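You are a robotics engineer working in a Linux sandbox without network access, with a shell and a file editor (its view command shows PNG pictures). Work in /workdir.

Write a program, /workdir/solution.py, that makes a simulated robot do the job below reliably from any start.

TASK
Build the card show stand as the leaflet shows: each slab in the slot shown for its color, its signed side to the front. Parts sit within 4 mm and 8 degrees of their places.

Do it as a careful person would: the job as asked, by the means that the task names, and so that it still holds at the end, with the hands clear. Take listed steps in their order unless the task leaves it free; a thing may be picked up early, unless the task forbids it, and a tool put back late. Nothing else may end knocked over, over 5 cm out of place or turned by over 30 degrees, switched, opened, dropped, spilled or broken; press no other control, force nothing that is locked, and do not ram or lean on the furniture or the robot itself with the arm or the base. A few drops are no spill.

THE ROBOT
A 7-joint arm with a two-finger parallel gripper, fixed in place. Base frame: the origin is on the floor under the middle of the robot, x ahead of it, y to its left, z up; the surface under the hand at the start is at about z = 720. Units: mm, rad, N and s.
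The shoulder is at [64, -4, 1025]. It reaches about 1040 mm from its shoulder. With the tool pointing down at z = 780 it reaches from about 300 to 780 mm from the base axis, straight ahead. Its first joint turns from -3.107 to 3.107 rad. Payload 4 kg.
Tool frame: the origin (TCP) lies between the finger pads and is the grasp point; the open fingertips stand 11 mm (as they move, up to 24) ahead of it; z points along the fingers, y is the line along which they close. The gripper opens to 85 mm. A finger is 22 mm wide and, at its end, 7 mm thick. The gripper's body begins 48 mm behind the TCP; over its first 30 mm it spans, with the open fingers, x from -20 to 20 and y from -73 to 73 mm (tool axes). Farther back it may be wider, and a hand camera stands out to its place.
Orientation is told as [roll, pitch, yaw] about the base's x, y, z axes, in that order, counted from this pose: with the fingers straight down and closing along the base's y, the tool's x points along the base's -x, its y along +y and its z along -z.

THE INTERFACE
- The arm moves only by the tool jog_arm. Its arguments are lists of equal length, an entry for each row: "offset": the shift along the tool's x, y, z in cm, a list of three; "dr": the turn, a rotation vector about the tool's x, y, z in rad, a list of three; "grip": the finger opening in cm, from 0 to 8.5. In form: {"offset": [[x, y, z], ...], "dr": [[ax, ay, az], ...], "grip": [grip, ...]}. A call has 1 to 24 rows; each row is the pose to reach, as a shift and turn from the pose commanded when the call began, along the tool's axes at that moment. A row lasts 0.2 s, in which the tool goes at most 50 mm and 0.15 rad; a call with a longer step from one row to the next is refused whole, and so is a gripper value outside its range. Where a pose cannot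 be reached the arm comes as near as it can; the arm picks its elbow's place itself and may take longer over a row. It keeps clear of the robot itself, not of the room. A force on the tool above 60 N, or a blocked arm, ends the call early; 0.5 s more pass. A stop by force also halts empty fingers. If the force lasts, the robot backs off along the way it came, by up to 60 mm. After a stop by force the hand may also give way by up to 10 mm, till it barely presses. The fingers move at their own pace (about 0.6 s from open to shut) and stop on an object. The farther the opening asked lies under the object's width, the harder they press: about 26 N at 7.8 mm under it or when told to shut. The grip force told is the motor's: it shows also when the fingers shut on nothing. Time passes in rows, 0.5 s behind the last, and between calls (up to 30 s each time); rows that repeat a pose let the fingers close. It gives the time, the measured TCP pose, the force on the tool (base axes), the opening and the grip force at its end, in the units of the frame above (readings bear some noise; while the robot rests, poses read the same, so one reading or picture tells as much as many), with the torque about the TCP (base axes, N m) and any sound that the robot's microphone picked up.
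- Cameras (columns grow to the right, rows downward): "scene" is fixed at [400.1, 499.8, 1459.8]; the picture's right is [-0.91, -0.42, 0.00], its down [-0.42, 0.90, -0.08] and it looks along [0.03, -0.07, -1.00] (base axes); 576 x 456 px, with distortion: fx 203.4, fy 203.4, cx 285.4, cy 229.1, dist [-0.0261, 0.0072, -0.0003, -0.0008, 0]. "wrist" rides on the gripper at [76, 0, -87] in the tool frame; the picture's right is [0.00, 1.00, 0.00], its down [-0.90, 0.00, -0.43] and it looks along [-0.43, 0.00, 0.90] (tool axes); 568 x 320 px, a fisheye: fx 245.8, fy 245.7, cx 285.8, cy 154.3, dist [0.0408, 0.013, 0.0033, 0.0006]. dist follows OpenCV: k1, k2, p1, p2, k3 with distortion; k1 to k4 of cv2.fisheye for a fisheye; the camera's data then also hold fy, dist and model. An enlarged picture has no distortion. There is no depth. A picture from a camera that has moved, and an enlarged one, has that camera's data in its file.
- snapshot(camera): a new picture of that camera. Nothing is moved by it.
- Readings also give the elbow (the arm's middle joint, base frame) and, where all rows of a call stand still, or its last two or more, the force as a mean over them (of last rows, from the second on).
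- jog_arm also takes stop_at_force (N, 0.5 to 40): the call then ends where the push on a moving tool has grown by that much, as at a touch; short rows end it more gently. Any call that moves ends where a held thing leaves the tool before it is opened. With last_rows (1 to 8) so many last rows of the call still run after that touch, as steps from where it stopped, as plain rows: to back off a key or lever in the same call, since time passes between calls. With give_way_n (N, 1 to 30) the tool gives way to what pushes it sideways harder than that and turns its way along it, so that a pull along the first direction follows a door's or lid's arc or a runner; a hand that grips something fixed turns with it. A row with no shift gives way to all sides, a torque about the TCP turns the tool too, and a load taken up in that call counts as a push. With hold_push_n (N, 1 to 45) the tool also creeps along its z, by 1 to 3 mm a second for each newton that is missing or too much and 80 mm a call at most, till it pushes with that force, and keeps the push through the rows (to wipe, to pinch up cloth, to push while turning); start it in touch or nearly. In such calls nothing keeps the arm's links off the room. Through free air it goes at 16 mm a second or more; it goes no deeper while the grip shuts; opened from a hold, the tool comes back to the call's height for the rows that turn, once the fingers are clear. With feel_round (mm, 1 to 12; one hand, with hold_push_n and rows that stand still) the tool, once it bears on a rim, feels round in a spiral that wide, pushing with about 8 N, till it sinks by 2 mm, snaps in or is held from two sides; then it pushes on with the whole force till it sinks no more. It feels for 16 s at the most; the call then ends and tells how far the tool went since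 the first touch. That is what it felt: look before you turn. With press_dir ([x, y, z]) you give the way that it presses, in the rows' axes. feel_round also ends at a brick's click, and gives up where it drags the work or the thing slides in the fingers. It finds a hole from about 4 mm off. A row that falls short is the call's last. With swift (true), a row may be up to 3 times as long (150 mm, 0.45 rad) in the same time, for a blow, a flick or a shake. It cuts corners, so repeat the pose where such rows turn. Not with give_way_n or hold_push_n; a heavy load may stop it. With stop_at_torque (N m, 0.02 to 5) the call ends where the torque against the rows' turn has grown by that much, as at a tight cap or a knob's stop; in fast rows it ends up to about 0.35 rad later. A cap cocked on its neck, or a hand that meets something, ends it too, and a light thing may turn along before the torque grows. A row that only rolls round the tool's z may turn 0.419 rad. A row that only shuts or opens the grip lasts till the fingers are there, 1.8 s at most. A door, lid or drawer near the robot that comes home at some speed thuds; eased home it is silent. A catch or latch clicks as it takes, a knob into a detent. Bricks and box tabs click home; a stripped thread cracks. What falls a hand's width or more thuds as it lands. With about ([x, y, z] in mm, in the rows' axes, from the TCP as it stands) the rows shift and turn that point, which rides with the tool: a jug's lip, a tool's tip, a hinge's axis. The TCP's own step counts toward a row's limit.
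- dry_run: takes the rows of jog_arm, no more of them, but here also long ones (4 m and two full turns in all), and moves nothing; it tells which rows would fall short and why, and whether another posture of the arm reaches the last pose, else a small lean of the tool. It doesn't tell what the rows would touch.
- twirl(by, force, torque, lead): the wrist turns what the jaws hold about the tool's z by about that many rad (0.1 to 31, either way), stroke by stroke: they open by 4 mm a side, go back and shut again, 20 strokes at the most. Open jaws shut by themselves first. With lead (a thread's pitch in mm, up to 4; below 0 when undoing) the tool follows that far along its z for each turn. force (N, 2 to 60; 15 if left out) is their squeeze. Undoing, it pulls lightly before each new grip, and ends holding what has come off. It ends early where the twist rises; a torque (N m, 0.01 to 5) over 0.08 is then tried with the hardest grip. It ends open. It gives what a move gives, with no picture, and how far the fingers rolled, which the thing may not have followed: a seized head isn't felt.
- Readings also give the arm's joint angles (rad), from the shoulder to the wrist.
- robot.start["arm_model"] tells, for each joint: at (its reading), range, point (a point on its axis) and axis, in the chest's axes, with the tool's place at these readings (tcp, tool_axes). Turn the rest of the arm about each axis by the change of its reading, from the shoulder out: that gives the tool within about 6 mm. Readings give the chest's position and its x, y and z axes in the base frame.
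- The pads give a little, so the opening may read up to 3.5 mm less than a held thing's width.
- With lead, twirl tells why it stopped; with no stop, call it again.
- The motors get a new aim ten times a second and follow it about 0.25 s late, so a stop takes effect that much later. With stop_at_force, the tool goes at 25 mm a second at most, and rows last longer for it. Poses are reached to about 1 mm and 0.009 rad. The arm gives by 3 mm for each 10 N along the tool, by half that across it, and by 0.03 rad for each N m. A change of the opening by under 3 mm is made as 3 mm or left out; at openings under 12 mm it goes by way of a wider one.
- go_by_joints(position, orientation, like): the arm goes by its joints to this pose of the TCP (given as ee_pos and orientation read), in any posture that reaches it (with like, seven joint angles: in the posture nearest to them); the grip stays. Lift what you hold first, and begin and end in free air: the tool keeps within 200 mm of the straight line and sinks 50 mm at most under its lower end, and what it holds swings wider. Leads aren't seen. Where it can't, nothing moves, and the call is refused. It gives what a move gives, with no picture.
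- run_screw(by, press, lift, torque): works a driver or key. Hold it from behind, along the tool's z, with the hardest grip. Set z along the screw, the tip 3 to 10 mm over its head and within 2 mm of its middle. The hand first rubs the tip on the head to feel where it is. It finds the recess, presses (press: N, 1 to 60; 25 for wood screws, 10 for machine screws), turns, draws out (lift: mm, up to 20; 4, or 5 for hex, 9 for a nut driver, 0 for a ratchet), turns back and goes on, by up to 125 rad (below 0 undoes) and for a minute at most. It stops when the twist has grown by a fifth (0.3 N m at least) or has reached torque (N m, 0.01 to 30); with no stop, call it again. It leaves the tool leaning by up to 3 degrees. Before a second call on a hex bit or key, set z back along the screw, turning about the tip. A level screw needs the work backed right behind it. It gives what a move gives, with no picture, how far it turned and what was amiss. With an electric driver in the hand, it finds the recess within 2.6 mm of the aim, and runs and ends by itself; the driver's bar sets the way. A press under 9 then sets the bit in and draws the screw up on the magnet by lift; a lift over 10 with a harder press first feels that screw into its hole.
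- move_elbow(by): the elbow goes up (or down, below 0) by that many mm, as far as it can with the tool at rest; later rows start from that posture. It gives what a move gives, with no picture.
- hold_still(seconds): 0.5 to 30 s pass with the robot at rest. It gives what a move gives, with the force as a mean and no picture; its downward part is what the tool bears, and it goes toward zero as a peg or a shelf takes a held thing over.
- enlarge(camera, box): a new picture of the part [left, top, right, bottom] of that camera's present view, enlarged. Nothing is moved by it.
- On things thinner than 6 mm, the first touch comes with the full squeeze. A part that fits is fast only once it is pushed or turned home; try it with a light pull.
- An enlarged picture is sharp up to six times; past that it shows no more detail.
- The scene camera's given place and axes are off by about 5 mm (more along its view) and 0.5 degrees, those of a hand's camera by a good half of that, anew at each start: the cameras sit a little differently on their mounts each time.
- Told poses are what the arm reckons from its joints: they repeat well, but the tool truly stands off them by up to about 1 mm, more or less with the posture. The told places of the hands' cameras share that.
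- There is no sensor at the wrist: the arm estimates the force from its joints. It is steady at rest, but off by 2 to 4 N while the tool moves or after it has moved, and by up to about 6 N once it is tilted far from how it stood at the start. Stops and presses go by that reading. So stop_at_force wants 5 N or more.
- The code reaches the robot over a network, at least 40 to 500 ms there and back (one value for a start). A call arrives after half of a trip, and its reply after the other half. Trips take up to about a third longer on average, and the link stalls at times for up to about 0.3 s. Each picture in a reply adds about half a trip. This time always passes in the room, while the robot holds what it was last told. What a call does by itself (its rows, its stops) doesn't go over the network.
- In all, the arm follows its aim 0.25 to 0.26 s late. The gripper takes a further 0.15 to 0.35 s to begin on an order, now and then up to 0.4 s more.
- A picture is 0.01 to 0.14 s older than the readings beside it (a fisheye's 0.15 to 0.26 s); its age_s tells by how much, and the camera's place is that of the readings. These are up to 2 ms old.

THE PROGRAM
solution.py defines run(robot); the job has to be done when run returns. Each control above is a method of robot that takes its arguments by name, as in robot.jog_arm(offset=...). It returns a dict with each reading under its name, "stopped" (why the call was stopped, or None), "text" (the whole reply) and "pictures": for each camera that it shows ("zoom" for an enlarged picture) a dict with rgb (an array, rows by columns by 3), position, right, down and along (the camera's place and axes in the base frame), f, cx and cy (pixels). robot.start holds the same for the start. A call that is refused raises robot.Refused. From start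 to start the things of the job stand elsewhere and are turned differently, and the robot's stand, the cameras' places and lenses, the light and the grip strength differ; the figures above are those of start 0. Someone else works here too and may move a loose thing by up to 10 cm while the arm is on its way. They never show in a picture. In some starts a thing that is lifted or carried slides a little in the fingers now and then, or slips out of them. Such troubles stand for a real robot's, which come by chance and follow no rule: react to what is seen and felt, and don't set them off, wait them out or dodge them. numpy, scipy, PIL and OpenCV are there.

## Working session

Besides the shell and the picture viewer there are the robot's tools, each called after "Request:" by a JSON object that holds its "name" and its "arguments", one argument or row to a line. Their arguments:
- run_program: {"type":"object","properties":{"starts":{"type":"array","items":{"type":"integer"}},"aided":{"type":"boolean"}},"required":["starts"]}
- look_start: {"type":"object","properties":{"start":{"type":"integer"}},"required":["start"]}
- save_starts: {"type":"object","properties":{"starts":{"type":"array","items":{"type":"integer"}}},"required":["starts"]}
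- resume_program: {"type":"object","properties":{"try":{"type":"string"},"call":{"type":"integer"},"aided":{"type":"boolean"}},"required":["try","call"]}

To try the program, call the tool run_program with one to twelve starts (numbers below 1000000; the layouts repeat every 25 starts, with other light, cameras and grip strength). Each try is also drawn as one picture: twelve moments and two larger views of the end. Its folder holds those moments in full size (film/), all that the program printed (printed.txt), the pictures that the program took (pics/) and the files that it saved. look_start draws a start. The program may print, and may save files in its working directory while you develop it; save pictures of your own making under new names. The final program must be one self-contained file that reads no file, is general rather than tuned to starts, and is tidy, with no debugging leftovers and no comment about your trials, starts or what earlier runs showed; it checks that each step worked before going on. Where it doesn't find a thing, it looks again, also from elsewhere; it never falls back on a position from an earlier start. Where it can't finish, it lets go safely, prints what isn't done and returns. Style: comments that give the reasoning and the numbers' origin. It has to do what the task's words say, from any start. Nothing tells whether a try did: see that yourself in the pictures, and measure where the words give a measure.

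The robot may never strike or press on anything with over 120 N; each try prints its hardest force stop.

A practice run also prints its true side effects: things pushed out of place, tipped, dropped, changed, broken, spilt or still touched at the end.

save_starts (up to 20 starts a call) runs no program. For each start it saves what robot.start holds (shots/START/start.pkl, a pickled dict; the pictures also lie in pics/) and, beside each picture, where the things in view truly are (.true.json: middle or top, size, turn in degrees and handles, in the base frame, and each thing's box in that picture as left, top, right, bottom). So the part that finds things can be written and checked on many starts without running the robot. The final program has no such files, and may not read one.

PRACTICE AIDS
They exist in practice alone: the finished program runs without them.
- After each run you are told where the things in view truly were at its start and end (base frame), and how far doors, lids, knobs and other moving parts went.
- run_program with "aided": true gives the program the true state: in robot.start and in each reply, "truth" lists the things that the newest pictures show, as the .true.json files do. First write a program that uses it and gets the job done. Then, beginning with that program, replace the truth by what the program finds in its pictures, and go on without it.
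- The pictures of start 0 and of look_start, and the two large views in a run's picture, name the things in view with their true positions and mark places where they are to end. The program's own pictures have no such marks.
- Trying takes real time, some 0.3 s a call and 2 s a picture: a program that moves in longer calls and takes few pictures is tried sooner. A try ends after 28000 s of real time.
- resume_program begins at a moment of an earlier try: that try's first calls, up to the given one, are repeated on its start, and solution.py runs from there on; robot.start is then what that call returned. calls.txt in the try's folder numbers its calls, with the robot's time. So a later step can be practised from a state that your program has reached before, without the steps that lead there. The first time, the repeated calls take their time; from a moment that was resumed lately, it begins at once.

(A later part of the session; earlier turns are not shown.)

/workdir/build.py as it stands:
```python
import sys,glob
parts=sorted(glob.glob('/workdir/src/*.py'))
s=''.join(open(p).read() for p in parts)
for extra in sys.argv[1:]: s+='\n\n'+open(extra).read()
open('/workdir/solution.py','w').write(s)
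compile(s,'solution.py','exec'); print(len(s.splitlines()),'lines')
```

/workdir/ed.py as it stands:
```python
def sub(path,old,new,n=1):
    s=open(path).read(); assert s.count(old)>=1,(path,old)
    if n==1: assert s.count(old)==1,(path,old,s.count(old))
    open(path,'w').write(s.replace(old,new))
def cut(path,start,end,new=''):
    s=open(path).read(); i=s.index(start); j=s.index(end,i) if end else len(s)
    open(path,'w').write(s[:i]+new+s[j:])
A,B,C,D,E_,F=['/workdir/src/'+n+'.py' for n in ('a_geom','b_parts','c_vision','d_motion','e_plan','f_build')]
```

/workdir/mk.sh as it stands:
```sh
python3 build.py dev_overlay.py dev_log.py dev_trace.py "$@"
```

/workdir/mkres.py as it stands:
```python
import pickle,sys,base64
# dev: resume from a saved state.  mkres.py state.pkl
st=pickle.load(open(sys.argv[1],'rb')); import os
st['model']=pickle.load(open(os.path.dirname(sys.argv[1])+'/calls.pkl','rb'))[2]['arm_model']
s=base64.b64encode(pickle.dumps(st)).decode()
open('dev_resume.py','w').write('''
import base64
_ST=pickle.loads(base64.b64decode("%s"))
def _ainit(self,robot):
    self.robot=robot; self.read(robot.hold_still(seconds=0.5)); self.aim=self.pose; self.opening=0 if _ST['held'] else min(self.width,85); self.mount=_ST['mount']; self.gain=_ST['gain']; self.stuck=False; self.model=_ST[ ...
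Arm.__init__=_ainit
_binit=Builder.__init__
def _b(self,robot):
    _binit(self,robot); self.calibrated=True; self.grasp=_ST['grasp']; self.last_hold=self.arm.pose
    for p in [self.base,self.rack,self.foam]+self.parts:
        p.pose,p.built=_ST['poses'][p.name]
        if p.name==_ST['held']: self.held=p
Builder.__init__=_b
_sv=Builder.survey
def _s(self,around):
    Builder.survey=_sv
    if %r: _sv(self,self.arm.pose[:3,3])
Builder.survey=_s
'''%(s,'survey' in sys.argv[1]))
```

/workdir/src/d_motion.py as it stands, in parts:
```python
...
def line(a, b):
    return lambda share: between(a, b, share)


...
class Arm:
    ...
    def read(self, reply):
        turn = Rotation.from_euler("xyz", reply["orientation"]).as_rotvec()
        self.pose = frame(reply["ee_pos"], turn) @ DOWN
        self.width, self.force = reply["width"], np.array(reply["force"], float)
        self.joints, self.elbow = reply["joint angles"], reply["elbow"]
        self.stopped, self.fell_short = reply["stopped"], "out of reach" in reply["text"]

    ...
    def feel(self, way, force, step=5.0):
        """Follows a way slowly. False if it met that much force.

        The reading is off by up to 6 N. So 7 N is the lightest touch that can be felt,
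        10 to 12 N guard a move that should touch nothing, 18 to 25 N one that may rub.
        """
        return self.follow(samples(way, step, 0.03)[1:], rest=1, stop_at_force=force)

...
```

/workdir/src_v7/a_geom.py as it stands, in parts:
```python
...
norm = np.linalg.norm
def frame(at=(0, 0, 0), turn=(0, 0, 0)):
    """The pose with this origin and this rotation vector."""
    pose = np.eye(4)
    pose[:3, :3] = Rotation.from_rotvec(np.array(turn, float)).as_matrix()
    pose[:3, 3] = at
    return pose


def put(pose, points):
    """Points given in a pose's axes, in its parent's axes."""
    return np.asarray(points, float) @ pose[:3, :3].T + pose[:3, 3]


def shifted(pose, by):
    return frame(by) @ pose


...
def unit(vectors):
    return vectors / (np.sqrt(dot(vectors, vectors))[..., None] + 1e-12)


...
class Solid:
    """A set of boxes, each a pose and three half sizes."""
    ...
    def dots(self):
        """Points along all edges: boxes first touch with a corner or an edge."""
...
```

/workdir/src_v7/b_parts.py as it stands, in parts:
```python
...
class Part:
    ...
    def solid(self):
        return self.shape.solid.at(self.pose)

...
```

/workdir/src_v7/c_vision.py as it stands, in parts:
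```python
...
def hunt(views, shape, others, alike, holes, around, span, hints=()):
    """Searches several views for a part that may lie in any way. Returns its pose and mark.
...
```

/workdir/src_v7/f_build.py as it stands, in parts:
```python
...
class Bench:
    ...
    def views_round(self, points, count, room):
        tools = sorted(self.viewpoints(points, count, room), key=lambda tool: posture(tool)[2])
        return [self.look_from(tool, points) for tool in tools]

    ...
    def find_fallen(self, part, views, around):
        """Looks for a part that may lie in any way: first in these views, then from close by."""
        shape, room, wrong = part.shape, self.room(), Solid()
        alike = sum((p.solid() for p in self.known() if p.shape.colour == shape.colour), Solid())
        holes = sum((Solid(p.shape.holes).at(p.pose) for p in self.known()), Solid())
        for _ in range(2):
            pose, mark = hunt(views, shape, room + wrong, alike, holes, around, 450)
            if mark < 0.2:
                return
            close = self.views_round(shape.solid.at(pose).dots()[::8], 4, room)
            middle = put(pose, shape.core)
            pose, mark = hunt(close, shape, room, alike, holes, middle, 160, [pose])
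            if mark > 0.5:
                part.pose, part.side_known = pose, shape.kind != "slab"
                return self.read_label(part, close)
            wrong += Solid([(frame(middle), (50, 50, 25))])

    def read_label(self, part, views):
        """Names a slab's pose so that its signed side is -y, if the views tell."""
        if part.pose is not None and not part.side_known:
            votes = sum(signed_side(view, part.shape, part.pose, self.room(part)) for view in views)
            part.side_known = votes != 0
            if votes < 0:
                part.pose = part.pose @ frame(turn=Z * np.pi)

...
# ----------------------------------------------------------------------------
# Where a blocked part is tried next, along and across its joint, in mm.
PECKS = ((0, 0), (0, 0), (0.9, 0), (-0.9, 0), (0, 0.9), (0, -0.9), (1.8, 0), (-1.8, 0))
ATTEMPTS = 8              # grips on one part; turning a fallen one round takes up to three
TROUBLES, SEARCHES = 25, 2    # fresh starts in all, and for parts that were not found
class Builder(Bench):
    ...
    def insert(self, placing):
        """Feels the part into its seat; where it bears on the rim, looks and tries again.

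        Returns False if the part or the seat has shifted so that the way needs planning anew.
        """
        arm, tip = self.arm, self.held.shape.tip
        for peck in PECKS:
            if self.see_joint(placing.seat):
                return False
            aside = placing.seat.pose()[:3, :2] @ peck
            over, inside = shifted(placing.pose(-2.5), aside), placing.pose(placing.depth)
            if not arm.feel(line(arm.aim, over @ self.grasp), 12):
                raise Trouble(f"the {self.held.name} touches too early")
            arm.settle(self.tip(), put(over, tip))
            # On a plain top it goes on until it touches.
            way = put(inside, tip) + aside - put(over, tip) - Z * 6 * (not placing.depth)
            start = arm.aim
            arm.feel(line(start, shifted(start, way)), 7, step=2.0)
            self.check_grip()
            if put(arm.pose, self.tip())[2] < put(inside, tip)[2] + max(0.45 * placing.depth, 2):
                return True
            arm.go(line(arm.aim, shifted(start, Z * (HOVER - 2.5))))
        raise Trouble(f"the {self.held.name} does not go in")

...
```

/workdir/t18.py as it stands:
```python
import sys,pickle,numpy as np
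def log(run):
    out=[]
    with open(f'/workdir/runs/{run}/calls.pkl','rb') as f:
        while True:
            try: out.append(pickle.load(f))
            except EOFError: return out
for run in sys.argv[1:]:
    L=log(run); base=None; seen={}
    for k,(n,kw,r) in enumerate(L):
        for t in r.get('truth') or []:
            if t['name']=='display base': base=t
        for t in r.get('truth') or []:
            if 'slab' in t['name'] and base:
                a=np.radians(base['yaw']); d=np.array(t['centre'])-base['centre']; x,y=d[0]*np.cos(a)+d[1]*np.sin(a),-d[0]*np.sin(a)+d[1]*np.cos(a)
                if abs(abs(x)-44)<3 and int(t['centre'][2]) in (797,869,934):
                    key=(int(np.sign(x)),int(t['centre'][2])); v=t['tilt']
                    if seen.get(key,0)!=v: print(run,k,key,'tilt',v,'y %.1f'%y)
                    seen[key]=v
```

```bash
cd /workdir && cat > e1.py <<'EOF'
exec(open('ed.py').read())
cut(F,'''        for _ in range(2):
            pose, mark = hunt(views, shape, room + wrong''','''    def read_label''','''
        def found_near(pose):
            # Until the close views tell otherwise, the hand keeps clear of that place.
            part.pose, part.side_known = pose, shape.kind != "slab"
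            close = self.views_round(part.solid().dots()[::8], 4, room)
            pose, mark = hunt(close, shape, room, alike, holes, put(pose, shape.core), 160, [pose])
            part.pose = pose if mark > 0.5 else None
            self.read_label(part, close)
            return mark > 0.5

        # A slab may have dropped into its own slot, with its cap above what a sweep takes in.
        if (shape.kind == "slab" and all(p.built for p in part.needs)
                and norm((part.seat.pose()[:3, 3] - around)[:2]) < 100 and found_near(part.seat.pose())):
            return
        for _ in range(2):
            pose, mark = hunt(views, shape, room + wrong, alike, holes, around, 450)
            if mark < 0.2 or found_near(pose):
                return
            wrong += Solid([(frame(put(pose, shape.core)), (50, 50, 25))])

''')
cut(F,'# Where a blocked part is tried next','ATTEMPTS = 8','''# Where a blocked part is tried next, in mm: along the pads, between which it may have
# swivelled unseen, and across them. The steps are a little under the joints' play.
PECKS = ((0, 0), (0, 0), (1.2, 0), (-1.2, 0), (0, 0.9), (0, -0.9), (2.4, 0), (-2.4, 0), (3.6, 0), (-3.6, 0))
''')
sub(F,'''        arm, tip = self.arm, self.held.shape.tip
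        for peck in PECKS:
''','''        arm, tip = self.arm, self.held.shape.tip
        closing = unit(arm.aim[:3, 1] * (X + Y))
        # A post's chamfer leads it in under a firmer push; other parts would swivel in the pads.
        push = 14 if self.held.shape.kind == "post" and placing.depth else 7
        for along, across in PECKS:
''')
sub(F,'''            aside = placing.seat.pose()[:3, :2] @ peck
''','''            aside = along * np.cross(closing, Z) + across * closing
''')
sub(F,'''            arm.feel(line(start, shifted(start, way)), 7, step=2.0)''','''            arm.feel(line(start, shifted(start, way)), push, step=2.0)''')
EOF
python3 e1.py; python3 mkres.py runs/033_start152/state_363_survey.pkl; sh mk.sh dev_resume.py; sed -n 1,8p runs/033_start152/calls.txt; sed -n 360,366p runs/033_start152/calls.txt | cut -c1-150
```

```text
2680 lines
1 0.3 s dry_run
2 4.8 s jog_arm
3 5.2 s enlarge
4 5.8 s dry_run
5 8.2 s jog_arm
6 8.6 s enlarge
7 9.1 s dry_run
8 11.6 s jog_arm
360 698.1 s jog_arm
361 699.8 s jog_arm
362 701.7 s hold_still
363 704.5 s jog_arm
364 704.9 s dry_run
365 709.7 s jog_arm
366 711.4 s jog_arm
```

Request:
{"name": "resume_program", "arguments": {
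  "try": "033_start152",
  "call": 363,
  "aided": true
}}

```text
start 152: the program ran to its end; ended at 1147 s after 212 calls; force stops 0; side effects: none; picture: runs/034_start152/film.png
truly, at the start (base frame, mm): display base middle [431.0, 270.0, 732.0], turned 141.0 degrees; short post middle [318.0, 532.0, 766.0], turned -41.0 degrees; short post middle [273.0, 572.0, 766.0], turned -41.0 degrees; slotted rail middle [208.0, 452.0, 751.0], turned -41.0 degrees; tall post middle [363.0, 492.0, 799.0], turned -41.0 degrees; tall post middle [228.0, 611.0, 799.0], turned -41.0 degrees; slotted rail middle [253.0, 503.0, 751.0], turned -41.0 degrees; autograph slab middle [739.0, 6.0, 794.0], turned -41.0 degrees; autograph slab middle [703.0, 124.0, 794.0], turned 139.0 degrees; autograph slab middle [696.0, -43.0, 794.0], turned 139.0 degrees; autograph slab middle [782.0, 55.0, 794.0], turned -41.0 degrees; autograph slab middle [618.0, 26.0, 794.0], turned -41.0 degrees; autograph slab middle [661.0, 75.0, 794.0], turned -41.0 degrees; sorting block middle [700.0, 41.0, 734.0], turned -41.0 degrees
truly, at the end (base frame, mm): display base middle [431.0, 270.0, 732.0], turned 141.0 degrees; short post middle [511.0, 205.0, 770.0], turned 51.0 degrees; short post middle [351.0, 336.0, 770.0], turned 51.0 degrees; slotted rail middle [395.0, 225.0, 870.0], turned -39.0 degrees; tall post middle [474.0, 160.0, 803.0], turned 50.0 degrees; tall post middle [315.0, 291.0, 803.0], turned 51.0 degrees; slotted rail middle [431.0, 270.0, 805.0], turned -40.0 degrees; autograph slab middle [502.0, 286.0, 797.0], turned 141.0 degrees; autograph slab middle [433.0, 342.0, 797.0], turned 141.0 degrees; autograph slab middle [464.0, 242.0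, 869.0], turned 140.0 degrees; autograph slab middle [397.0, 298.0, 869.0], turned 140.0 degrees; autograph slab middle [428.0, 197.0, 934.0], turned 141.0 degrees; autograph slab middle [360.0, 253.0, 934.0], turned 141.0 degrees
The stand is built.
 1146 #212 done, real 465 s, cpu 103 s
```

```bash
cd /workdir && head -12 runs/034_start152/trace.txt | cut -c1-200; grep -E "inspect|straighten|TROUBLE" runs/034_start152/trace.txt | cut -c1-200; python3 t18.py 034_start152 2>&1 | tail -3; sh mk.sh dev_drop.py
```

```text
  706 #2   can_go True every row is in reach [ 0.91  0.19  0.28  1.27 -0.06  1.69 -1.32]
  730 #20 check_parts lost: purple slab  cpu 4
  730 #20 find_standing lost: purple slab  cpu 1
  764 #34   hunt slab purple (array([358.79, 250.9 , 933.84]), array([-0.03, -0.03,  1.  ])) 0.88
  764 #34 find_fallen pus:359,251,934/141/3  cpu 30
  764 #34 survey rat:700,40,733/-41/0 fot:253,502,729/139/0 grs:696,-43,794/139/0 bls:782,55,794/-41/0 res:739,6,794/-41/0 yes:704,123,794/138/0  cpu 37
  764 #34   plan green slab open 26 [ 0.  0. 65.] [array([-0.06, -0.04, 28.  ])] down 1.00 cpu 10
  802 #38 see_loose green slab [ 0.3 -0.2 -0.1] [-1  0  3] sgr:1.00 cpu 0
  811 #43 see_loose green slab [ 0.  -0.3  0.1] [-1  0  1] sgr:1.00 cpu 0
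  826 #53 pick green slab w 6.3 at [  1.  -0. 115.] tool z [ 0. -0. -1.] q [661.42   1.32   2.49   0.  ]  cpu 10
  832 #56 see_joint held [-0.2 -0.1 -0. ] [1 1 1] stand [-0.2  0.6  0. ] [2 1 2] sgr:1.00 bwa:0.98 rwa:0.98 cpu 0
  836 #58 carry to stand roll 0.11/0.17 depth 11.2 down 0.99 q [574.57   1.32   1.87   0.03] j [0.2  1.33 1.95]  cpu 1
 1083 #182 inspect ora:84 pur:-41 gre:-1 blu:-1 red:-2 yel:-3  cpu 7
 1112 #192 straighten orange slab  cpu 0
 1126 #201 straighten purple slab  cpu 0
 1146 #212 inspect ora:1 pur:1 gre:-1 blu:-2 red:-2 yel:-2  cpu 7
034_start152 169 (1, 797) tilt 0 y -57.2
034_start152 191 (-1, 934) tilt 0 y 58.6
034_start152 200 (1, 934) tilt 0 y 57.9
2681 lines
```

Request:
{"name": "run_program", "arguments": {
  "starts": [175,176,177,178,179,180,181,182,183,184,185,186],
  "aided": true
}}

```text
start 175: the program ran to its end; ended at 1103 s after 567 calls; force stops 0; side effects: none; picture: runs/035_start175/film.png
truly, at the start (base frame, mm): display base middle [441.0, 252.0, 732.0], turned -41.0 degrees; short post middle [263.0, 536.0, 766.0], turned -52.0 degrees; short post middle [226.0, 583.0, 766.0], turned -52.0 degrees; slotted rail middle [139.0, 478.0, 751.0], turned -52.0 degrees; tall post middle [299.0, 488.0, 799.0], turned -52.0 degrees; tall post middle [189.0, 631.0, 799.0], turned -52.0 degrees; slotted rail middle [193.0, 520.0, 751.0], turned -52.0 degrees; autograph slab middle [635.0, -11.0, 794.0], turned -56.0 degrees; autograph slab middle [631.0, 111.0, 794.0], turned 124.0 degrees; autograph slab middle [581.0, -47.0, 794.0], turned 124.0 degrees; autograph slab middle [689.0, 25.0, 794.0], turned -56.0 degrees; autograph slab middle [523.0, 39.0, 794.0], turned -56.0 degrees; autograph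 slab middle [577.0, 75.0, 794.0], turned -56.0 degrees; sorting block middle [606.0, 32.0, 734.0], turned -56.0 degrees
truly, at the end (base frame, mm): display base middle [441.0, 252.0, 732.0], turned -41.0 degrees; short post middle [363.0, 320.0, 770.0], turned 49.0 degrees; short post middle [518.0, 184.0, 770.0], turned -41.0 degrees; slotted rail middle [479.0, 296.0, 870.0], turned 139.0 degrees; tall post middle [401.0, 364.0, 803.0], turned -41.0 degrees; tall post middle [556.0, 228.0, 803.0], turned -131.0 degrees; slotted rail middle [440.0, 252.0, 805.0], turned -41.0 degrees; autograph slab middle [369.0, 238.0, 797.0], turned -41.0 degrees; autograph slab middle [435.0, 180.0, 797.0], turned -41.0 degrees; autograph slab middle [408.0, 281.0, 869.0], turned -41.0 degrees; autograph slab middle [473.0, 224.0, 869.0], turned -41.0 degrees; autograph slab middle [446.0, 324.0, 934.0], turned -41.0 degrees; autograph slab middle [512.0, 267.0, 934.0], turned -41.0 degrees
   68 #40   untwist [-0.34 -0.2  -0.86  2.53 -0.61  0.22  0.52] -> [ 0.48  0.05 -0.14  1.67  0.01  1.43 -0.1 ] None
  158 #75 DROP left tall post [394. 376. 768.]
  160 #76 TROUBLE in deliver injected drop poa:0.99 w 0.0 F [3.6, 2.0, 0.4] 
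Trying again: injected drop.
  709 #361 DROP purple slab [576.  74. 872.]
  710 #362 TROUBLE in deliver injected drop spu:1.00 w 0.0 F [1.7, 1.5, 0.6] 
Trying again: injected drop.
The stand is built.
 1103 #567 done, real 1548 s, cpu 198 s

start 176: the program ran to its end; ended at 1174 s after 575 calls; force stops 0; side effects: none; picture: runs/035_start176/film.png
truly, at the start (base frame, mm): display base middle [390.0, 351.0, 732.0], turned 118.0 degrees; short post middle [199.0, 616.0, 766.0], turned -44.0 degrees; short post middle [155.0, 657.0, 766.0], turned -44.0 degrees; slotted rail middle [85.0, 540.0, 751.0], turned -44.0 degrees; tall post middle [242.0, 574.0, 799.0], turned -44.0 degrees; tall post middle [112.0, 699.0, 799.0], turned -44.0 degrees; slotted rail middle [132.0, 590.0, 751.0], turned -44.0 degrees; autograph slab middle [591.0, 55.0, 794.0], turned -43.0 degrees; autograph slab middle [559.0, 173.0, 794.0], turned 137.0 degrees; autograph slab middle [546.0, 7.0, 794.0], turned 137.0 degrees; autograph slab middle [635.0, 102.0, 794.0], turned -43.0 degrees; autograph slab middle [471.0, 78.0, 794.0], turned -43.0 degrees; autograph slab middle [515.0, 126.0, 794.0], turned -43.0 degrees; foam block middle [131.0, 589.0, 730.0], turned -44.0 degrees
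truly, at the end (base frame, mm): display base middle [390.0, 351.0, 732.0], turned 118.0 degrees; short post middle [341.0, 442.0, 770.0], turned 118.0 degrees; slotted rail middle [339.0, 324.0, 870.0], turned -62.0 degrees; tall post middle [388.0, 233.0, 803.0], turned 28.0 degrees; tall post middle [289.0, 414.0, 803.0], turned 28.0 degrees; slotted rail middle [390.0, 351.0, 805.0], turned 118.0 degrees; autograph slab middle [462.0, 340.0, 797.0], turned 118.0 degrees; autograph slab middle [419.0, 417.0, 797.0], turned 118.0 degrees; autograph slab middle [411.0, 311.0, 869.0], turned 118.0 degrees; autograph slab middle [368.0, 390.0, 869.0], turned 118.0 degrees; autograph slab middle [359.0, 286.0, 934.0], turned 118.0 degrees; autograph slab middle [318.0, 363.0, 934.0], turned 118.0 degrees
  490 #264 DROP middle rail [389. 351. 866.]
  492 #265 TROUBLE in deliver injected drop rwa:1.00 w 0.0 F [-0.1, -0.6, 0.1] 
Trying again: injected drop.
  908 #457 DROP red slab [586.  82. 889.]
  909 #458 TROUBLE in deliver injected drop sre:1.00 w 0.0 F [0.8, -0.7, 0.8] 
Trying again: injected drop.
The stand is built.
 1174 #575 done, real 1744 s, cpu 286 s

start 177: the program ran to its end; ended at 1110 s after 592 calls; force stops 0; side effects: none; picture: runs/035_start177/film.png
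truly, at the start (base frame, mm): display base middle [431.0, 270.0, 732.0], turned 141.0 degrees; short post middle [318.0, 532.0, 766.0], turned -41.0 degrees; short post middle [273.0, 572.0, 766.0], turned -41.0 degrees; slotted rail middle [208.0, 452.0, 751.0], turned -41.0 degrees; tall post middle [363.0, 492.0, 799.0], turned -41.0 degrees; tall post middle [228.0, 611.0, 799.0], turned -41.0 degrees; slotted rail middle [253.0, 503.0, 751.0], turned -41.0 degrees; autograph slab middle [739.0, 6.0, 794.0], turned -41.0 degrees; autograph slab middle [703.0, 124.0, 794.0], turned 139.0 degrees; autograph slab middle [696.0, -43.0, 794.0], turned 139.0 degrees; autograph slab middle [782.0, 55.0, 794.0], turned -41.0 degrees; autograph slab middle [618.0, 26.0, 794.0], turned -41.0 degrees; autograph slab middle [661.0, 75.0, 794.0], turned -41.0 degrees; sorting block middle [700.0, 41.0, 734.0], turned -41.0 degrees
truly, at the end (base frame, mm): display base middle [431.0, 270.0, 732.0], turned 141.0 degrees; short post middle [510.0, 205.0, 770.0], turned 51.0 degrees; short post middle [351.0, 335.0, 770.0], turned -130.0 degrees; slotted rail middle [394.0, 225.0, 870.0], turned -39.0 degrees; tall post middle [474.0, 160.0, 803.0], turned 51.0 degrees; tall post middle [315.0, 290.0, 803.0], turned 51.0 degrees; slotted rail middle [431.0, 270.0, 805.0], turned 140.0 degrees; autograph slab middle [502.0, 286.0, 797.0], turned 141.0 degrees; autograph slab middle [434.0, 343.0, 797.0], turned 141.0 degrees; autograph slab middle [465.0, 241.0, 869.0], turned 140.0 degrees; autograph slab middle [397.0, 298.0, 869.0], turned 140.0 degrees; autograph slab middle [429.0, 197.0, 934.0], turned 140.0 degrees; autograph slab middle [360.0, 253.0, 934.0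], turned 141.0 degrees
  363 #209 DROP right short post [323. 470. 799.]
  365 #210 TROUBLE in deliver injected drop poa:0.98 w 0.0 F [1.8, -0.1, -2.7] 
Trying again: injected drop.
  748 #407 DROP purple slab [360. 254. 966.]
  749 #408 TROUBLE in deliver injected drop spu:1.00 w 0.0 F [1.0, 2.8, -1.3] 
Trying again: injected drop.
The stand is built.
 1109 #592 done, real 1568 s, cpu 191 s

start 178: the program ran to its end; ended at 2882 s after 1401 calls; force stops 0; side effects: none; picture: runs/035_start178/film.png
truly, at the start (base frame, mm): display base middle [411.0, 347.0, 732.0], turned -159.0 degrees; short post middle [274.0, 612.0, 766.0], turned -48.0 degrees; short post middle [234.0, 657.0, 766.0], turned -48.0 degrees; slotted rail middle [155.0, 546.0, 751.0], turned -48.0 degrees; tall post middle [314.0, 568.0, 799.0], turned -48.0 degrees; tall post middle [194.0, 702.0, 799.0], turned -48.0 degrees; slotted rail middle [205.0, 591.0, 751.0], turned -48.0 degrees; autograph slab middle [683.0, 0.0, 794.0], turned -53.0 degrees; autograph slab middle [672.0, 122.0, 794.0], turned 127.0 degrees; autograph slab middle [632.0, -40.0, 794.0], turned 127.0 degrees; autograph slab middle [735.0, 39.0, 794.0], turned -53.0 degrees; autograph slab middle [568.0, 43.0, 794.0], turned -53.0 degrees; autograph slab middle [620.0, 82.0, 794.0], turned -53.0 degrees; sorting block middle [652.0, 41.0, 734.0], turned -53.0 degrees
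truly, at the end (base frame, mm): display base middle [410.0, 347.0, 732.0], turned -159.0 degrees; short post middle [507.0, 384.0, 770.0], turned 111.0 degrees; short post middle [315.0, 310.0, 770.0], turned 110.0 degrees; slotted rail middle [431.0, 293.0, 870.0], turned 21.0 degrees; tall post middle [527.0, 330.0, 803.0], turned 111.0 degrees; tall post middle [335.0, 256.0, 803.0], turned -159.0 degrees; slotted rail middle [411.0, 347.0, 805.0], turned -159.0 degrees; autograph slab middle [431.0, 417.0, 797.0], turned -159.0 degrees; autograph slab middle [671.0, 121.0, 794.0], turned 127.0 degrees; autograph slab middle [451.0, 362.0, 869.0], turned -159.0 degrees; autograph slab middle [370.0, 331.0, 869.0], turned -159.0 degrees; autograph slab middle [472.0, 309.0, 934.0], turned -159.0 degrees; autograph slab middle [391.0, 278.0, 934.0], turned -159.0 degrees; foam block middle [205.0, 591.0, 730.0], turned -48.0 degrees; card show stand leaflet middle [755.0, 634.0, 853.0], turned -39.0 degrees
he held thing left t
Trying again: the part slipped out of the fingers.
 2033 #936 TROUBLE in pick the part slipped out of the fingers sre:0.61 w 58.1 F [1.9, -0.6, -1.8] stopped in row 7: the held thing left th
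Trying again: the part slipped out of the fingers.
 2360 #1103 TROUBLE in insert the red slab does not go in sre:1.00 bwa:0.89 w 6.5 F [-0.4, 0.1, -2.0] 
Trying again: the red slab does not go in.
 2465 #1176 TROUBLE in insert the red slab does not go in sre:0.91 bwa:0.91 w 6.5 F [-0.1, -0.8, -2.5] 
Trying again: the red slab does not go in.
 2573 #1244 TROUBLE in insert the red slab does not go in sre:0.92 tpa:1.00 w 6.5 F [-1.6, -1.6, -2.9] 
Trying again: the red slab does not go in.
 2687 #1320 TROUBLE in insert the red slab does not go in sre:0.92 tpa:1.00 w 6.5 F [-1.4, -1.4, -1.7] 
Trying again: the red slab does not go in.
 2882 #1401 Traceback (most recent call last):
  File "solution.py", line 2648, in run
    try: _run(_robot)
         ~~~~^^^^^^^^
  File "solution.py", line 2489, in run
    missing = builder.build()
  File "solution.py", line 2466, in build
    missing = self.work()
  File "solution.py", line 2447, in work
    self.pick(part)
    ~~~~~~~~~^^^^^^
  File "solution.py", line 2578, in g
    try: r=f(self,*a,**k)
           ~^^^^^^^^^^^^^
  File "solution.py", line 2598, in g
    def g(self,*a,**k): _state(self,name); return f(self,*a,**k)
                                                  ~^^^^^^^^^^^^^
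  File "solution.py", line 2196, in pick
    self.travel(straight(part.pose @ grip.grasp, fingertip(grip.opening), grip.approach)(1))
    ~~~~~~~~~~~^^^^^^^^^^^^^^^^^^^^^^^^^^^^^^^^^^^^^^^^^^^^^^^^^^^^^^^^^^^^^^^^^^^^^^^^^^^^^
  File "solution.py", line 1804, in travel
    self.arm.go(self.cross_to(within_reach(goal, self.tip(), 1)))
                ~~~~~~~~~~~~~^^^^^^^^^^^^^^^^^^^^^^^^^^^^^^^^^^^
  File "solution.py", line 1794, in cross_to
    if not arm.can_go(*ways):
           ~~~~~~~~~~^^^^^^^
  File "solution.py", line 2609, in can_go
    r=_cg(self,*w)
  File "solution.py", line 1237, in can_go
    reply = self.call("dry_run", **self.rows(poses[::-(1 + len(poses) // 24)][::-1]))
  File "solution.py", line 1216, in call
    return getattr(self.robot, control)(**arguments)
           ~~~~~~~~~~~~~~~~~~~~~~~~~~~~^^^^^^^^^^^^^
  File "solution.py", line 2535, in call
    if s.n>1400: raise RuntimeError('dev cap')
                 ^^^^^^^^^^^^^^^^^^^^^^^^^^^^^
RuntimeError: dev cap

 2882 #1401 done, real 3432 s, cpu 562 s

start 179: the program ran to its end; ended at 1833 s after 818 calls; force stops 0; side effects: riser post20 on the floor; picture: runs/035_start179/film.png
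truly, at the start (base frame, mm): display base middle [515.0, 371.0, 732.0], turned 78.0 degrees; short post middle [347.0, 655.0, 766.0], turned -40.0 degrees; short post middle [301.0, 693.0, 766.0], turned -40.0 degrees; slotted rail middle [239.0, 572.0, 751.0], turned -40.0 degrees; tall post middle [393.0, 616.0, 799.0], turned -40.0 degrees; tall post middle [255.0, 731.0, 799.0], turned -40.0 degrees; slotted rail middle [282.0, 624.0, 751.0], turned -40.0 degrees; autograph slab middle [779.0, 87.0, 794.0], turned -41.0 degrees; autograph slab middle [743.0, 205.0, 794.0], turned 139.0 degrees; autograph slab middle [736.0, 38.0, 794.0], turned 139.0 degrees; autograph slab middle [821.0, 136.0, 794.0], turned -41.0 degrees; autograph slab middle [658.0, 107.0, 794.0], turned -41.0 degrees; autograph slab middle [700.0, 156.0, 794.0], turned -41.0 degrees; foam block middle [282.0, 623.0, 730.0], turned -40.0 degrees
truly, at the end (base frame, mm): display base middle [515.0, 371.0, 732.0], turned 78.0 degrees; short post middle [494.0, 270.0, 770.0], turned -12.0 degrees; short post middle [537.0, 471.0, 770.0], turned 78.0 degrees; slotted rail middle [239.0, 571.0, 751.0], turned -40.0 degrees; tall post middle [479.0, 483.0, 803.0], turned -12.0 degrees; slotted rail middle [515.0, 370.0, 805.0], turned -102.0 degrees; autograph slab middle [562.0, 315.0, 797.0], turned 78.0 degrees; autograph slab middle [581.0, 402.0, 797.0], turned 78.0 degrees; autograph slab middle [506.0, 327.0, 869.0], turned 78.0 degrees; autograph slab middle [524.0, 414.0, 869.0], turned 78.0 degrees; autograph slab middle [657.0, 107.0, 794.0], turned -41.0 degrees; autograph slab middle [700.0, 156.0, 794.0], turned -41.0 degrees; foam block middle [282.0, 623.0, 730.0],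 turned -40.0 degrees; card show stand leaflet middle [831.0, 553.0, 853.0], turned -57.0 degrees
  172 #94 DROP left tall post [439. 293. 784.]
  173 #95 TROUBLE in deliver injected drop poa:1.00 w 0.0 F [0.5, 1.2, -3.0] 
Trying again: injected drop.
Trying again: the left tall post was not found.
 1183 #584 TROUBLE in survey go_by_joints was refused (it found no way there; nothing moved) sye:1.00 bwa:0.90 sre:0.99 sbl:1.00 sgr:1.00 spu:1.00 sor:1.00 rwa:1.00 poa:0.95 tpa:1.00 w 84.8 F [-1.0, 0.7, -1.8] 
Trying again: go_by_joints was refused (it found no way there; nothing moved).
Trying again: the left tall post was not found.
Not done: left tall post, top rail, orange slab, purple slab
 1833 #814 done, real 2721 s, cpu 860 s

start 180: the program ran to its end; ended at 920 s after 553 calls; force stops 0; side effects: none; picture: runs/035_start180/film.png
truly, at the start (base frame, mm): display base middle [455.0, 338.0, 732.0], turned 163.0 degrees; short post middle [279.0, 594.0, 766.0], turned -43.0 degrees; short post middle [236.0, 635.0, 766.0], turned -43.0 degrees; slotted rail middle [167.0, 517.0, 751.0], turned -43.0 degrees; tall post middle [323.0, 553.0, 799.0], turned -43.0 degrees; tall post middle [192.0, 676.0, 799.0], turned -43.0 degrees; slotted rail middle [213.0, 567.0, 751.0], turned -43.0 degrees; autograph slab middle [687.0, 45.0, 794.0], turned -42.0 degrees; autograph slab middle [653.0, 163.0, 794.0], turned 138.0 degrees; autograph slab middle [644.0, -4.0, 794.0], turned 138.0 degrees; autograph slab middle [731.0, 93.0, 794.0], turned -42.0 degrees; autograph slab middle [566.0, 66.0, 794.0], turned -42.0 degrees; autograph slab middle [610.0, 114.0, 794.0], turned -42.0 degrees; sorting block middle [648.0, 80.0, 734.0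], turned -42.0 degrees
truly, at the end (base frame, mm): display base middle [455.0, 338.0, 732.0], turned 163.0 degrees; short post middle [554.0, 308.0, 770.0], turned 73.0 degrees; short post middle [357.0, 368.0, 770.0], turned 163.0 degrees; slotted rail middle [438.0, 282.0, 870.0], turned -17.0 degrees; tall post middle [537.0, 252.0, 803.0], turned 73.0 degrees; tall post middle [340.0, 313.0, 803.0], turned 73.0 degrees; slotted rail middle [456.0, 338.0, 805.0], turned -17.0 degrees; autograph slab middle [514.0, 381.0, 797.0], turned 163.0 degrees; autograph slab middle [430.0, 406.0, 797.0], turned 163.0 degrees; autograph slab middle [498.0, 325.0, 869.0], turned 163.0 degrees; autograph slab middle [414.0, 350.0, 869.0], turned 163.0 degrees; autograph slab middle [481.0, 269.0, 934.0], turned 163.0 degrees; autograph slab middle [396.0, 296.0, 934.0], turned 163.0 degrees
  210 #132 DROP top rail [166. 518. 902.]
  211 #133 TROUBLE in deliver injected drop rwa:1.00 w 0.0 F [0.8, 0.8, 1.1] 
Trying again: injected drop.
  715 #443 DROP red slab [515. 380. 767.]
  717 #444 TROUBLE in deliver injected drop sre:1.00 w 0.0 F [1.7, 0.5, 1.4] 
Trying again: injected drop.
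The stand is built.
  920 #553 done, real 1422 s, cpu 182 s

start 181: the program ran to its end; ended at 891 s after 535 calls; force stops 0; side effects: none; picture: runs/035_start181/film.png
truly, at the start (base frame, mm): display base middle [442.0, 325.0, 732.0], turned 138.0 degrees; short post middle [304.0, 631.0, 766.0], turned -32.0 degrees; short post middle [253.0, 662.0, 766.0], turned -32.0 degrees; slotted rail middle [208.0, 534.0, 751.0], turned -32.0 degrees; tall post middle [355.0, 599.0, 799.0], turned -32.0 degrees; tall post middle [202.0, 694.0, 799.0], turned -32.0 degrees; slotted rail middle [244.0, 591.0, 751.0], turned -32.0 degrees; autograph slab middle [688.0, 76.0, 794.0], turned -68.0 degrees; autograph slab middle [708.0, 197.0, 794.0], turned 112.0 degrees; autograph slab middle [628.0, 51.0, 794.0], turned 112.0 degrees; autograph slab middle [748.0, 101.0, 794.0], turned -68.0 degrees; autograph slab middle [588.0, 147.0, 794.0], turned -68.0 degrees; autograph slab middle [648.0, 172.0, 794.0], turned -68.0 degrees; foam block middle [244.0, 591.0, 730.0], turned -32.0 degrees
truly, at the end (base frame, mm): display base middle [442.0, 326.0, 732.0], turned 138.0 degrees; short post middle [519.0, 257.0, 770.0], turned 49.0 degrees; short post middle [365.0, 394.0, 770.0], turned 138.0 degrees; slotted rail middle [403.0, 282.0, 870.0], turned -42.0 degrees; tall post middle [481.0, 214.0, 803.0], turned 49.0 degrees; tall post middle [326.0, 351.0, 803.0], turned 48.0 degrees; slotted rail middle [442.0, 326.0, 805.0], turned 138.0 degrees; autograph slab middle [513.0, 339.0, 797.0], turned 138.0 degrees; autograph slab middle [448.0, 398.0, 797.0], turned 138.0 degrees; autograph slab middle [474.0, 297.0, 869.0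], turned 138.0 degrees; autograph slab middle [409.0, 355.0, 869.0], turned 138.0 degrees; autograph slab middle [436.0, 254.0, 934.0], turned 138.0 degrees; autograph slab middle [371.0, 312.0, 934.0], turned 138.0 degrees
  268 #165 DROP left short post [516. 270. 769.]
  270 #166 TROUBLE in deliver injected drop poa:1.00 w 21.9 F [-2.2, 0.1, 2.2] 
Trying again: injected drop.
  771 #467 DROP yellow slab [709. 198. 842.]
  772 #468 TROUBLE in deliver injected drop sye:1.00 w 0.0 F [0.4, -2.4, 0.3] 
Trying again: injected drop.
The stand is built.
  891 #535 done, real 1294 s, cpu 140 s

start 182: the program ran to its end; ended at 984 s after 603 calls; force stops 0; side effects: none; picture: runs/035_start182/film.png
truly, at the start (base frame, mm): display base middle [556.0, 391.0, 732.0], turned -34.0 degrees; short post middle [362.0, 630.0, 766.0], turned -40.0 degrees; short post middle [316.0, 669.0, 766.0], turned -40.0 degrees; slotted rail middle [253.0, 548.0, 751.0], turned -40.0 degrees; tall post middle [407.0, 591.0, 799.0], turned -40.0 degrees; tall post middle [270.0, 707.0, 799.0], turned -40.0 degrees; slotted rail middle [297.0, 600.0, 751.0], turned -40.0 degrees; autograph slab middle [745.0, 119.0, 794.0], turned -39.0 degrees; autograph slab middle [704.0, 235.0, 794.0], turned 141.0 degrees; autograph slab middle [704.0, 69.0, 794.0], turned 141.0 degrees; autograph slab middle [785.0, 170.0, 794.0], turned -39.0 degrees; autograph slab middle [623.0, 134.0, 794.0], turned -39.0 degrees; autograph slab middle [664.0, 184.0, 794.0], turned -39.0 degrees; sorting block middle [704.0, 152.0, 734.0], turned -39.0 degrees
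truly, at the end (base frame, mm): display base middle [556.0, 391.0, 732.0], turned -34.0 degrees; short post middle [470.0, 448.0, 770.0], turned -124.0 degrees; short post middle [641.0, 334.0, 770.0], turned -124.0 degrees; slotted rail middle [588.0, 439.0, 870.0], turned -34.0 degrees; tall post middle [503.0, 496.0, 803.0], turned -34.0 degrees; tall post middle [674.0, 381.0, 803.0], turned -33.0 degrees; slotted rail middle [556.0, 391.0, 805.0], turned 146.0 degrees; autograph slab middle [488.0, 367.0, 797.0], turned -34.0 degrees; autograph slab middle [560.0, 319.0, 797.0], turned -34.0 degrees; autograph slab middle [520.0, 416.0, 869.0], turned -34.0 degrees; autograph slab middle [593.0, 367.0, 869.0], turned -34.0 degrees; autograph slab middle [552.0, 464.0, 934.0], turned -34.0 degrees; autograph slab middle [625.0, 415.0, 934.0], turned -34.0 degrees
  369 #236 DROP middle rail [335. 581. 912.]
  371 #237 TROUBLE in deliver injected drop rwa:1.00 w 0.0 F [-1.0, -0.2, 0.5] 
Trying again: injected drop.
  615 #381 DROP green slab [701.  77. 901.]
  616 #382 TROUBLE in deliver injected drop sgr:1.00 w 0.0 F [-0.5, -1.3, 0.9] 
Trying again: injected drop.
The stand is built.
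  983 #603 done, real 1394 s, cpu 162 s

start 183: the program ran to its end; ended at 1349 s after 758 calls; force stops 0; side effects: none; picture: runs/035_start183/film.png
truly, at the start (base frame, mm): display base middle [445.0, 320.0, 732.0], turned -147.0 degrees; short post middle [274.0, 600.0, 766.0], turned -49.0 degrees; short post middle [235.0, 646.0, 766.0], turned -49.0 degrees; slotted rail middle [153.0, 536.0, 751.0], turned -49.0 degrees; tall post middle [313.0, 555.0, 799.0], turned -49.0 degrees; tall post middle [196.0, 691.0, 799.0], turned -49.0 degrees; slotted rail middle [205.0, 581.0, 751.0], turned -49.0 degrees; autograph slab middle [677.0, 37.0, 794.0], turned -42.0 degrees; autograph slab middle [642.0, 154.0, 794.0], turned 138.0 degrees; autograph slab middle [633.0, -12.0, 794.0], turned 138.0 degrees; autograph slab middle [720.0, 85.0, 794.0], turned -42.0 degrees; autograph slab middle [556.0, 57.0, 794.0], turned -42.0 degrees; autograph slab middle [599.0, 105.0, 794.0], turned -42.0 degrees; foam block middle [204.0, 580.0, 730.0], turned -49.0 degrees
truly, at the end (base frame, mm): display base middle [445.0, 320.0, 732.0], turned -147.0 degrees; short post middle [532.0, 377.0, 770.0], turned -147.0 degrees; short post middle [359.0, 263.0, 770.0], turned 123.0 degrees; slotted rail middle [477.0, 272.0, 870.0], turned 33.0 degrees; tall post middle [563.0, 328.0, 803.0], turned 123.0 degrees; tall post middle [391.0, 215.0, 803.0], turned 123.0 degrees; slotted rail middle [445.0, 320.0, 805.0], turned -147.0 degrees; autograph slab middle [450.0, 392.0, 797.0], turned -147.0 degrees; autograph slab middle [377.0, 344.0, 797.0], turned -147.0 degrees; autograph slab middle [483.0, 344.0, 869.0], turned -147.0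 degrees; autograph slab middle [408.0, 295.0, 869.0], turned -147.0 degrees; autograph slab middle [513.0, 295.0, 934.0], turned -147.0 degrees; autograph slab middle [441.0, 247.0, 934.0], turned -147.0 degrees
  266 #167 DROP left short post [495. 428. 769.]
  267 #168 TROUBLE in deliver injected drop poa:0.95 w 0.0 F [1.1, 1.1, 0.4] 
Trying again: injected drop.
  865 #526 DROP yellow slab [ 437.  323. 1040.]
  866 #527 TROUBLE in deliver injected drop sye:1.00 w 0.0 F [1.9, -1.1, 1.5] 
Trying again: injected drop.
 1050 #606 TROUBLE in carry the yellow slab can't be put in as it is held sye:0.70 w 79.9 F [1.6, -1.7, -1.5] 
Trying again: the yellow slab can't be put in as it is held.
The stand is built.
 1349 #758 done, real 1946 s, cpu 309 s

start 184: the program ran to its end; ended at 1016 s after 631 calls; force stops 0; side effects: none; picture: runs/035_start184/film.png
truly, at the start (base frame, mm): display base middle [439.0, 334.0, 732.0], turned -61.0 degrees; short post middle [278.0, 600.0, 766.0], turned -49.0 degrees; short post middle [239.0, 646.0, 766.0], turned -49.0 degrees; slotted rail middle [158.0, 537.0, 751.0], turned -49.0 degrees; tall post middle [317.0, 555.0, 799.0], turned -49.0 degrees; tall post middle [200.0, 691.0, 799.0], turned -49.0 degrees; slotted rail middle [209.0, 581.0, 751.0], turned -49.0 degrees; autograph slab middle [666.0, 11.0, 794.0], turned -65.0 degrees; autograph slab middle [682.0, 133.0, 794.0], turned 115.0 degrees; autograph slab middle [607.0, -16.0, 794.0], turned 115.0 degrees; autograph slab middle [725.0, 39.0, 794.0], turned -65.0 degrees; autograph slab middle [564.0, 79.0, 794.0], turned -65.0 degrees; autograph slab middle [623.0, 106.0, 794.0], turned -65.0 degrees; foam block middle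 [209.0, 580.0, 730.0], turned -49.0 degrees
truly, at the end (base frame, mm): display base middle [439.0, 334.0, 732.0], turned -61.0 degrees; short post middle [388.0, 424.0, 770.0], turned -151.0 degrees; short post middle [489.0, 244.0, 770.0], turned -61.0 degrees; slotted rail middle [489.0, 362.0, 870.0], turned 119.0 degrees; tall post middle [439.0, 452.0, 803.0], turned -61.0 degrees; tall post middle [540.0, 272.0, 803.0], turned -150.0 degrees; slotted rail middle [439.0, 334.0, 805.0], turned 119.0 degrees; autograph slab middle [367.0, 344.0, 797.0], turned -61.0 degrees; autograph slab middle [410.0, 266.0, 797.0], turned -61.0 degrees; autograph slab middle [418.0, 373.0, 869.0], turned -61.0 degrees; autograph slab middle [460.0, 296.0, 869.0], turned -61.0 degrees; autograph slab middle [468.0, 400.0, 934.0], turned -61.0 degrees; autograph slab middle [510.0, 324.0, 934.0], turned -61.0 degrees
  366 #238 DROP middle rail [210. 581. 815.]
  368 #239 TROUBLE in deliver injected drop rwa:1.00 w 0.0 F [-0.3, 0.5, -0.9] 
Trying again: injected drop.
  790 #494 DROP yellow slab [ 531.  233. 1025.]
  792 #495 TROUBLE in deliver injected drop sye:1.00 w 0.0 F [-1.2, 0.1, -0.4] 
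Trying again: injected drop.
The stand is built.
 1016 #631 done, real 1569 s, cpu 186 s

start 185: the program ran to its end; ended at 1132 s after 683 calls; force stops 0; side effects: none; picture: runs/035_start185/film.png
truly, at the start (base frame, mm): display base middle [437.0, 305.0, 732.0], turned -42.0 degrees; short post middle [273.0, 591.0, 766.0], turned -48.0 degrees; short post middle [233.0, 636.0, 766.0], turned -48.0 degrees; slotted rail middle [154.0, 524.0, 751.0], turned -48.0 degrees; tall post middle [313.0, 546.0, 799.0], turned -48.0 degrees; tall post middle [193.0, 680.0, 799.0], turned -48.0 degrees; slotted rail middle [204.0, 570.0, 751.0], turned -48.0 degrees; autograph slab middle [685.0, 60.0, 794.0], turned -39.0 degrees; autograph slab middle [646.0, 177.0, 794.0], turned 141.0 degrees; autograph slab middle [644.0, 10.0, 794.0], turned 141.0 degrees; autograph slab middle [726.0, 111.0, 794.0], turned -39.0 degrees; autograph slab middle [563.0, 76.0, 794.0], turned -39.0 degrees; autograph slab middle [605.0, 127.0, 794.0], turned -39.0 degrees; foam block middle [204.0, 569.0, 730.0], turned -48.0 degrees
truly, at the end (base frame, mm): display base middle [437.0, 305.0, 732.0], turned -42.0 degrees; short post middle [360.0, 374.0, 770.0], turned -132.0 degrees; short post middle [514.0, 236.0, 770.0], turned -42.0 degrees; slotted rail middle [476.0, 348.0, 870.0], turned 138.0 degrees; tall post middle [399.0, 417.0, 803.0], turned -42.0 degrees; tall post middle [552.0, 280.0, 803.0], turned -133.0 degrees; slotted rail middle [437.0, 306.0, 805.0], turned 138.0 degrees; autograph slab middle [366.0, 292.0, 797.0], turned -42.0 degrees; autograph slab middle [431.0, 233.0, 797.0], turned -42.0 degrees; autograph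 slab middle [404.0, 336.0, 869.0], turned -42.0 degrees; autograph slab middle [470.0, 277.0, 869.0], turned -42.0 degrees; autograph slab middle [443.0, 378.0, 934.0], turned -42.0 degrees; autograph slab middle [509.0, 319.0, 934.0], turned -42.0 degrees
  167 #102 DROP right tall post [468. 458. 828.]
  168 #103 TROUBLE in deliver injected drop poa:1.00 w 0.0 F [0.0, 0.0, 0.3] 
Trying again: injected drop.
  901 #556 DROP yellow slab [645. 179. 858.]
  903 #557 TROUBLE in deliver injected drop sye:1.00 w 0.0 F [-2.1, 1.2, -0.1] 
Trying again: injected drop.
The stand is built.
 1132 #683 done, real 1853 s, cpu 325 s

start 186: the program ran to its end; ended at 1409 s after 763 calls; force stops 0; side effects: none; picture: runs/035_start186/film.png
truly, at the start (base frame, mm): display base middle [424.0, 350.0, 732.0], turned -99.0 degrees; short post middle [280.0, 588.0, 766.0], turned -48.0 degrees; short post middle [240.0, 633.0, 766.0], turned -48.0 degrees; slotted rail middle [161.0, 522.0, 751.0], turned -48.0 degrees; tall post middle [320.0, 544.0, 799.0], turned -48.0 degrees; tall post middle [200.0, 678.0, 799.0], turned -48.0 degrees; slotted rail middle [212.0, 567.0, 751.0], turned -48.0 degrees; autograph slab middle [624.0, 52.0, 794.0], turned -46.0 degrees; autograph slab middle [598.0, 172.0, 794.0], turned 134.0 degrees; autograph slab middle [577.0, 7.0, 794.0], turned 134.0 degrees; autograph slab middle [671.0, 97.0, 794.0], turned -46.0 degrees; autograph slab middle [505.0, 82.0, 794.0], turned -46.0 degrees; autograph slab middle [552.0, 127.0, 794.0], turned -46.0 degrees; foam block middle [211.0, 567.0, 730.0], turned -48.0 degrees
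truly, at the end (base frame, mm): display base middle [424.0, 350.0, 732.0], turned -99.0 degrees; short post middle [440.0, 452.0, 770.0], turned 171.0 degrees; short post middle [408.0, 248.0, 770.0], turned -99.0 degrees; slotted rail middle [481.0, 340.0, 870.0], turned -99.0 degrees; tall post middle [497.0, 442.0, 803.0], turned 171.0 degrees; tall post middle [465.0, 239.0, 803.0], turned 171.0 degrees; slotted rail middle [424.0, 350.0, 805.0], turned 81.0 degrees; autograph slab middle [374.0, 403.0, 797.0], turned -99.0 degrees; autograph slab middle [360.0, 315.0, 797.0], turned -99.0 degrees; autograph slab middle [431.0, 392.0, 869.0], turned -99.0 degrees; autograph slab middle [417.0, 307.0, 869.0], turned -99.0 degrees; autograph slab middle [487.0, 384.0, 934.0], turned -99.0 degrees; autograph slab middle [474.0, 297.0, 934.0], turned -99.0 degrees
  225 #130 DROP right tall post [365. 523. 844.]
  226 #131 TROUBLE in deliver injected drop poa:1.00 w 0.0 F [0.4, 1.4, -0.1] 
Trying again: injected drop.
  464 #236   untwist [ 1.19  1.17  1.08  0.97  2.85 -1.82 -2.05] -> [ 0.62  0.04  0.02  1.64  0.    1.46 -0.09] None
  509 #258 TROUBLE in see_loose the top rail is not where it was rwa:0.57 w 38.0 F [2.0, -1.2, 1.1] 
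Trying again: the top rail is not where it was.
  608 #304 TROUBLE in carry the part slipped out of the fingers rwa:1.00 w 0.0 F [1.8, 0.4, -2.1] stopped in row 4: the held thing left th
Trying again: the part slipped out of the fingers.
 1103 #597 DROP blue slab [670.  97. 876.]
 1105 #598 TROUBLE in deliver injected drop sbl:0.98 w 0.0 F [1.7, 1.3, 0.5] 
Trying again: injected drop.
The stand is built.
 1408 #763 done, real 1974 s, cpu 282 s
```

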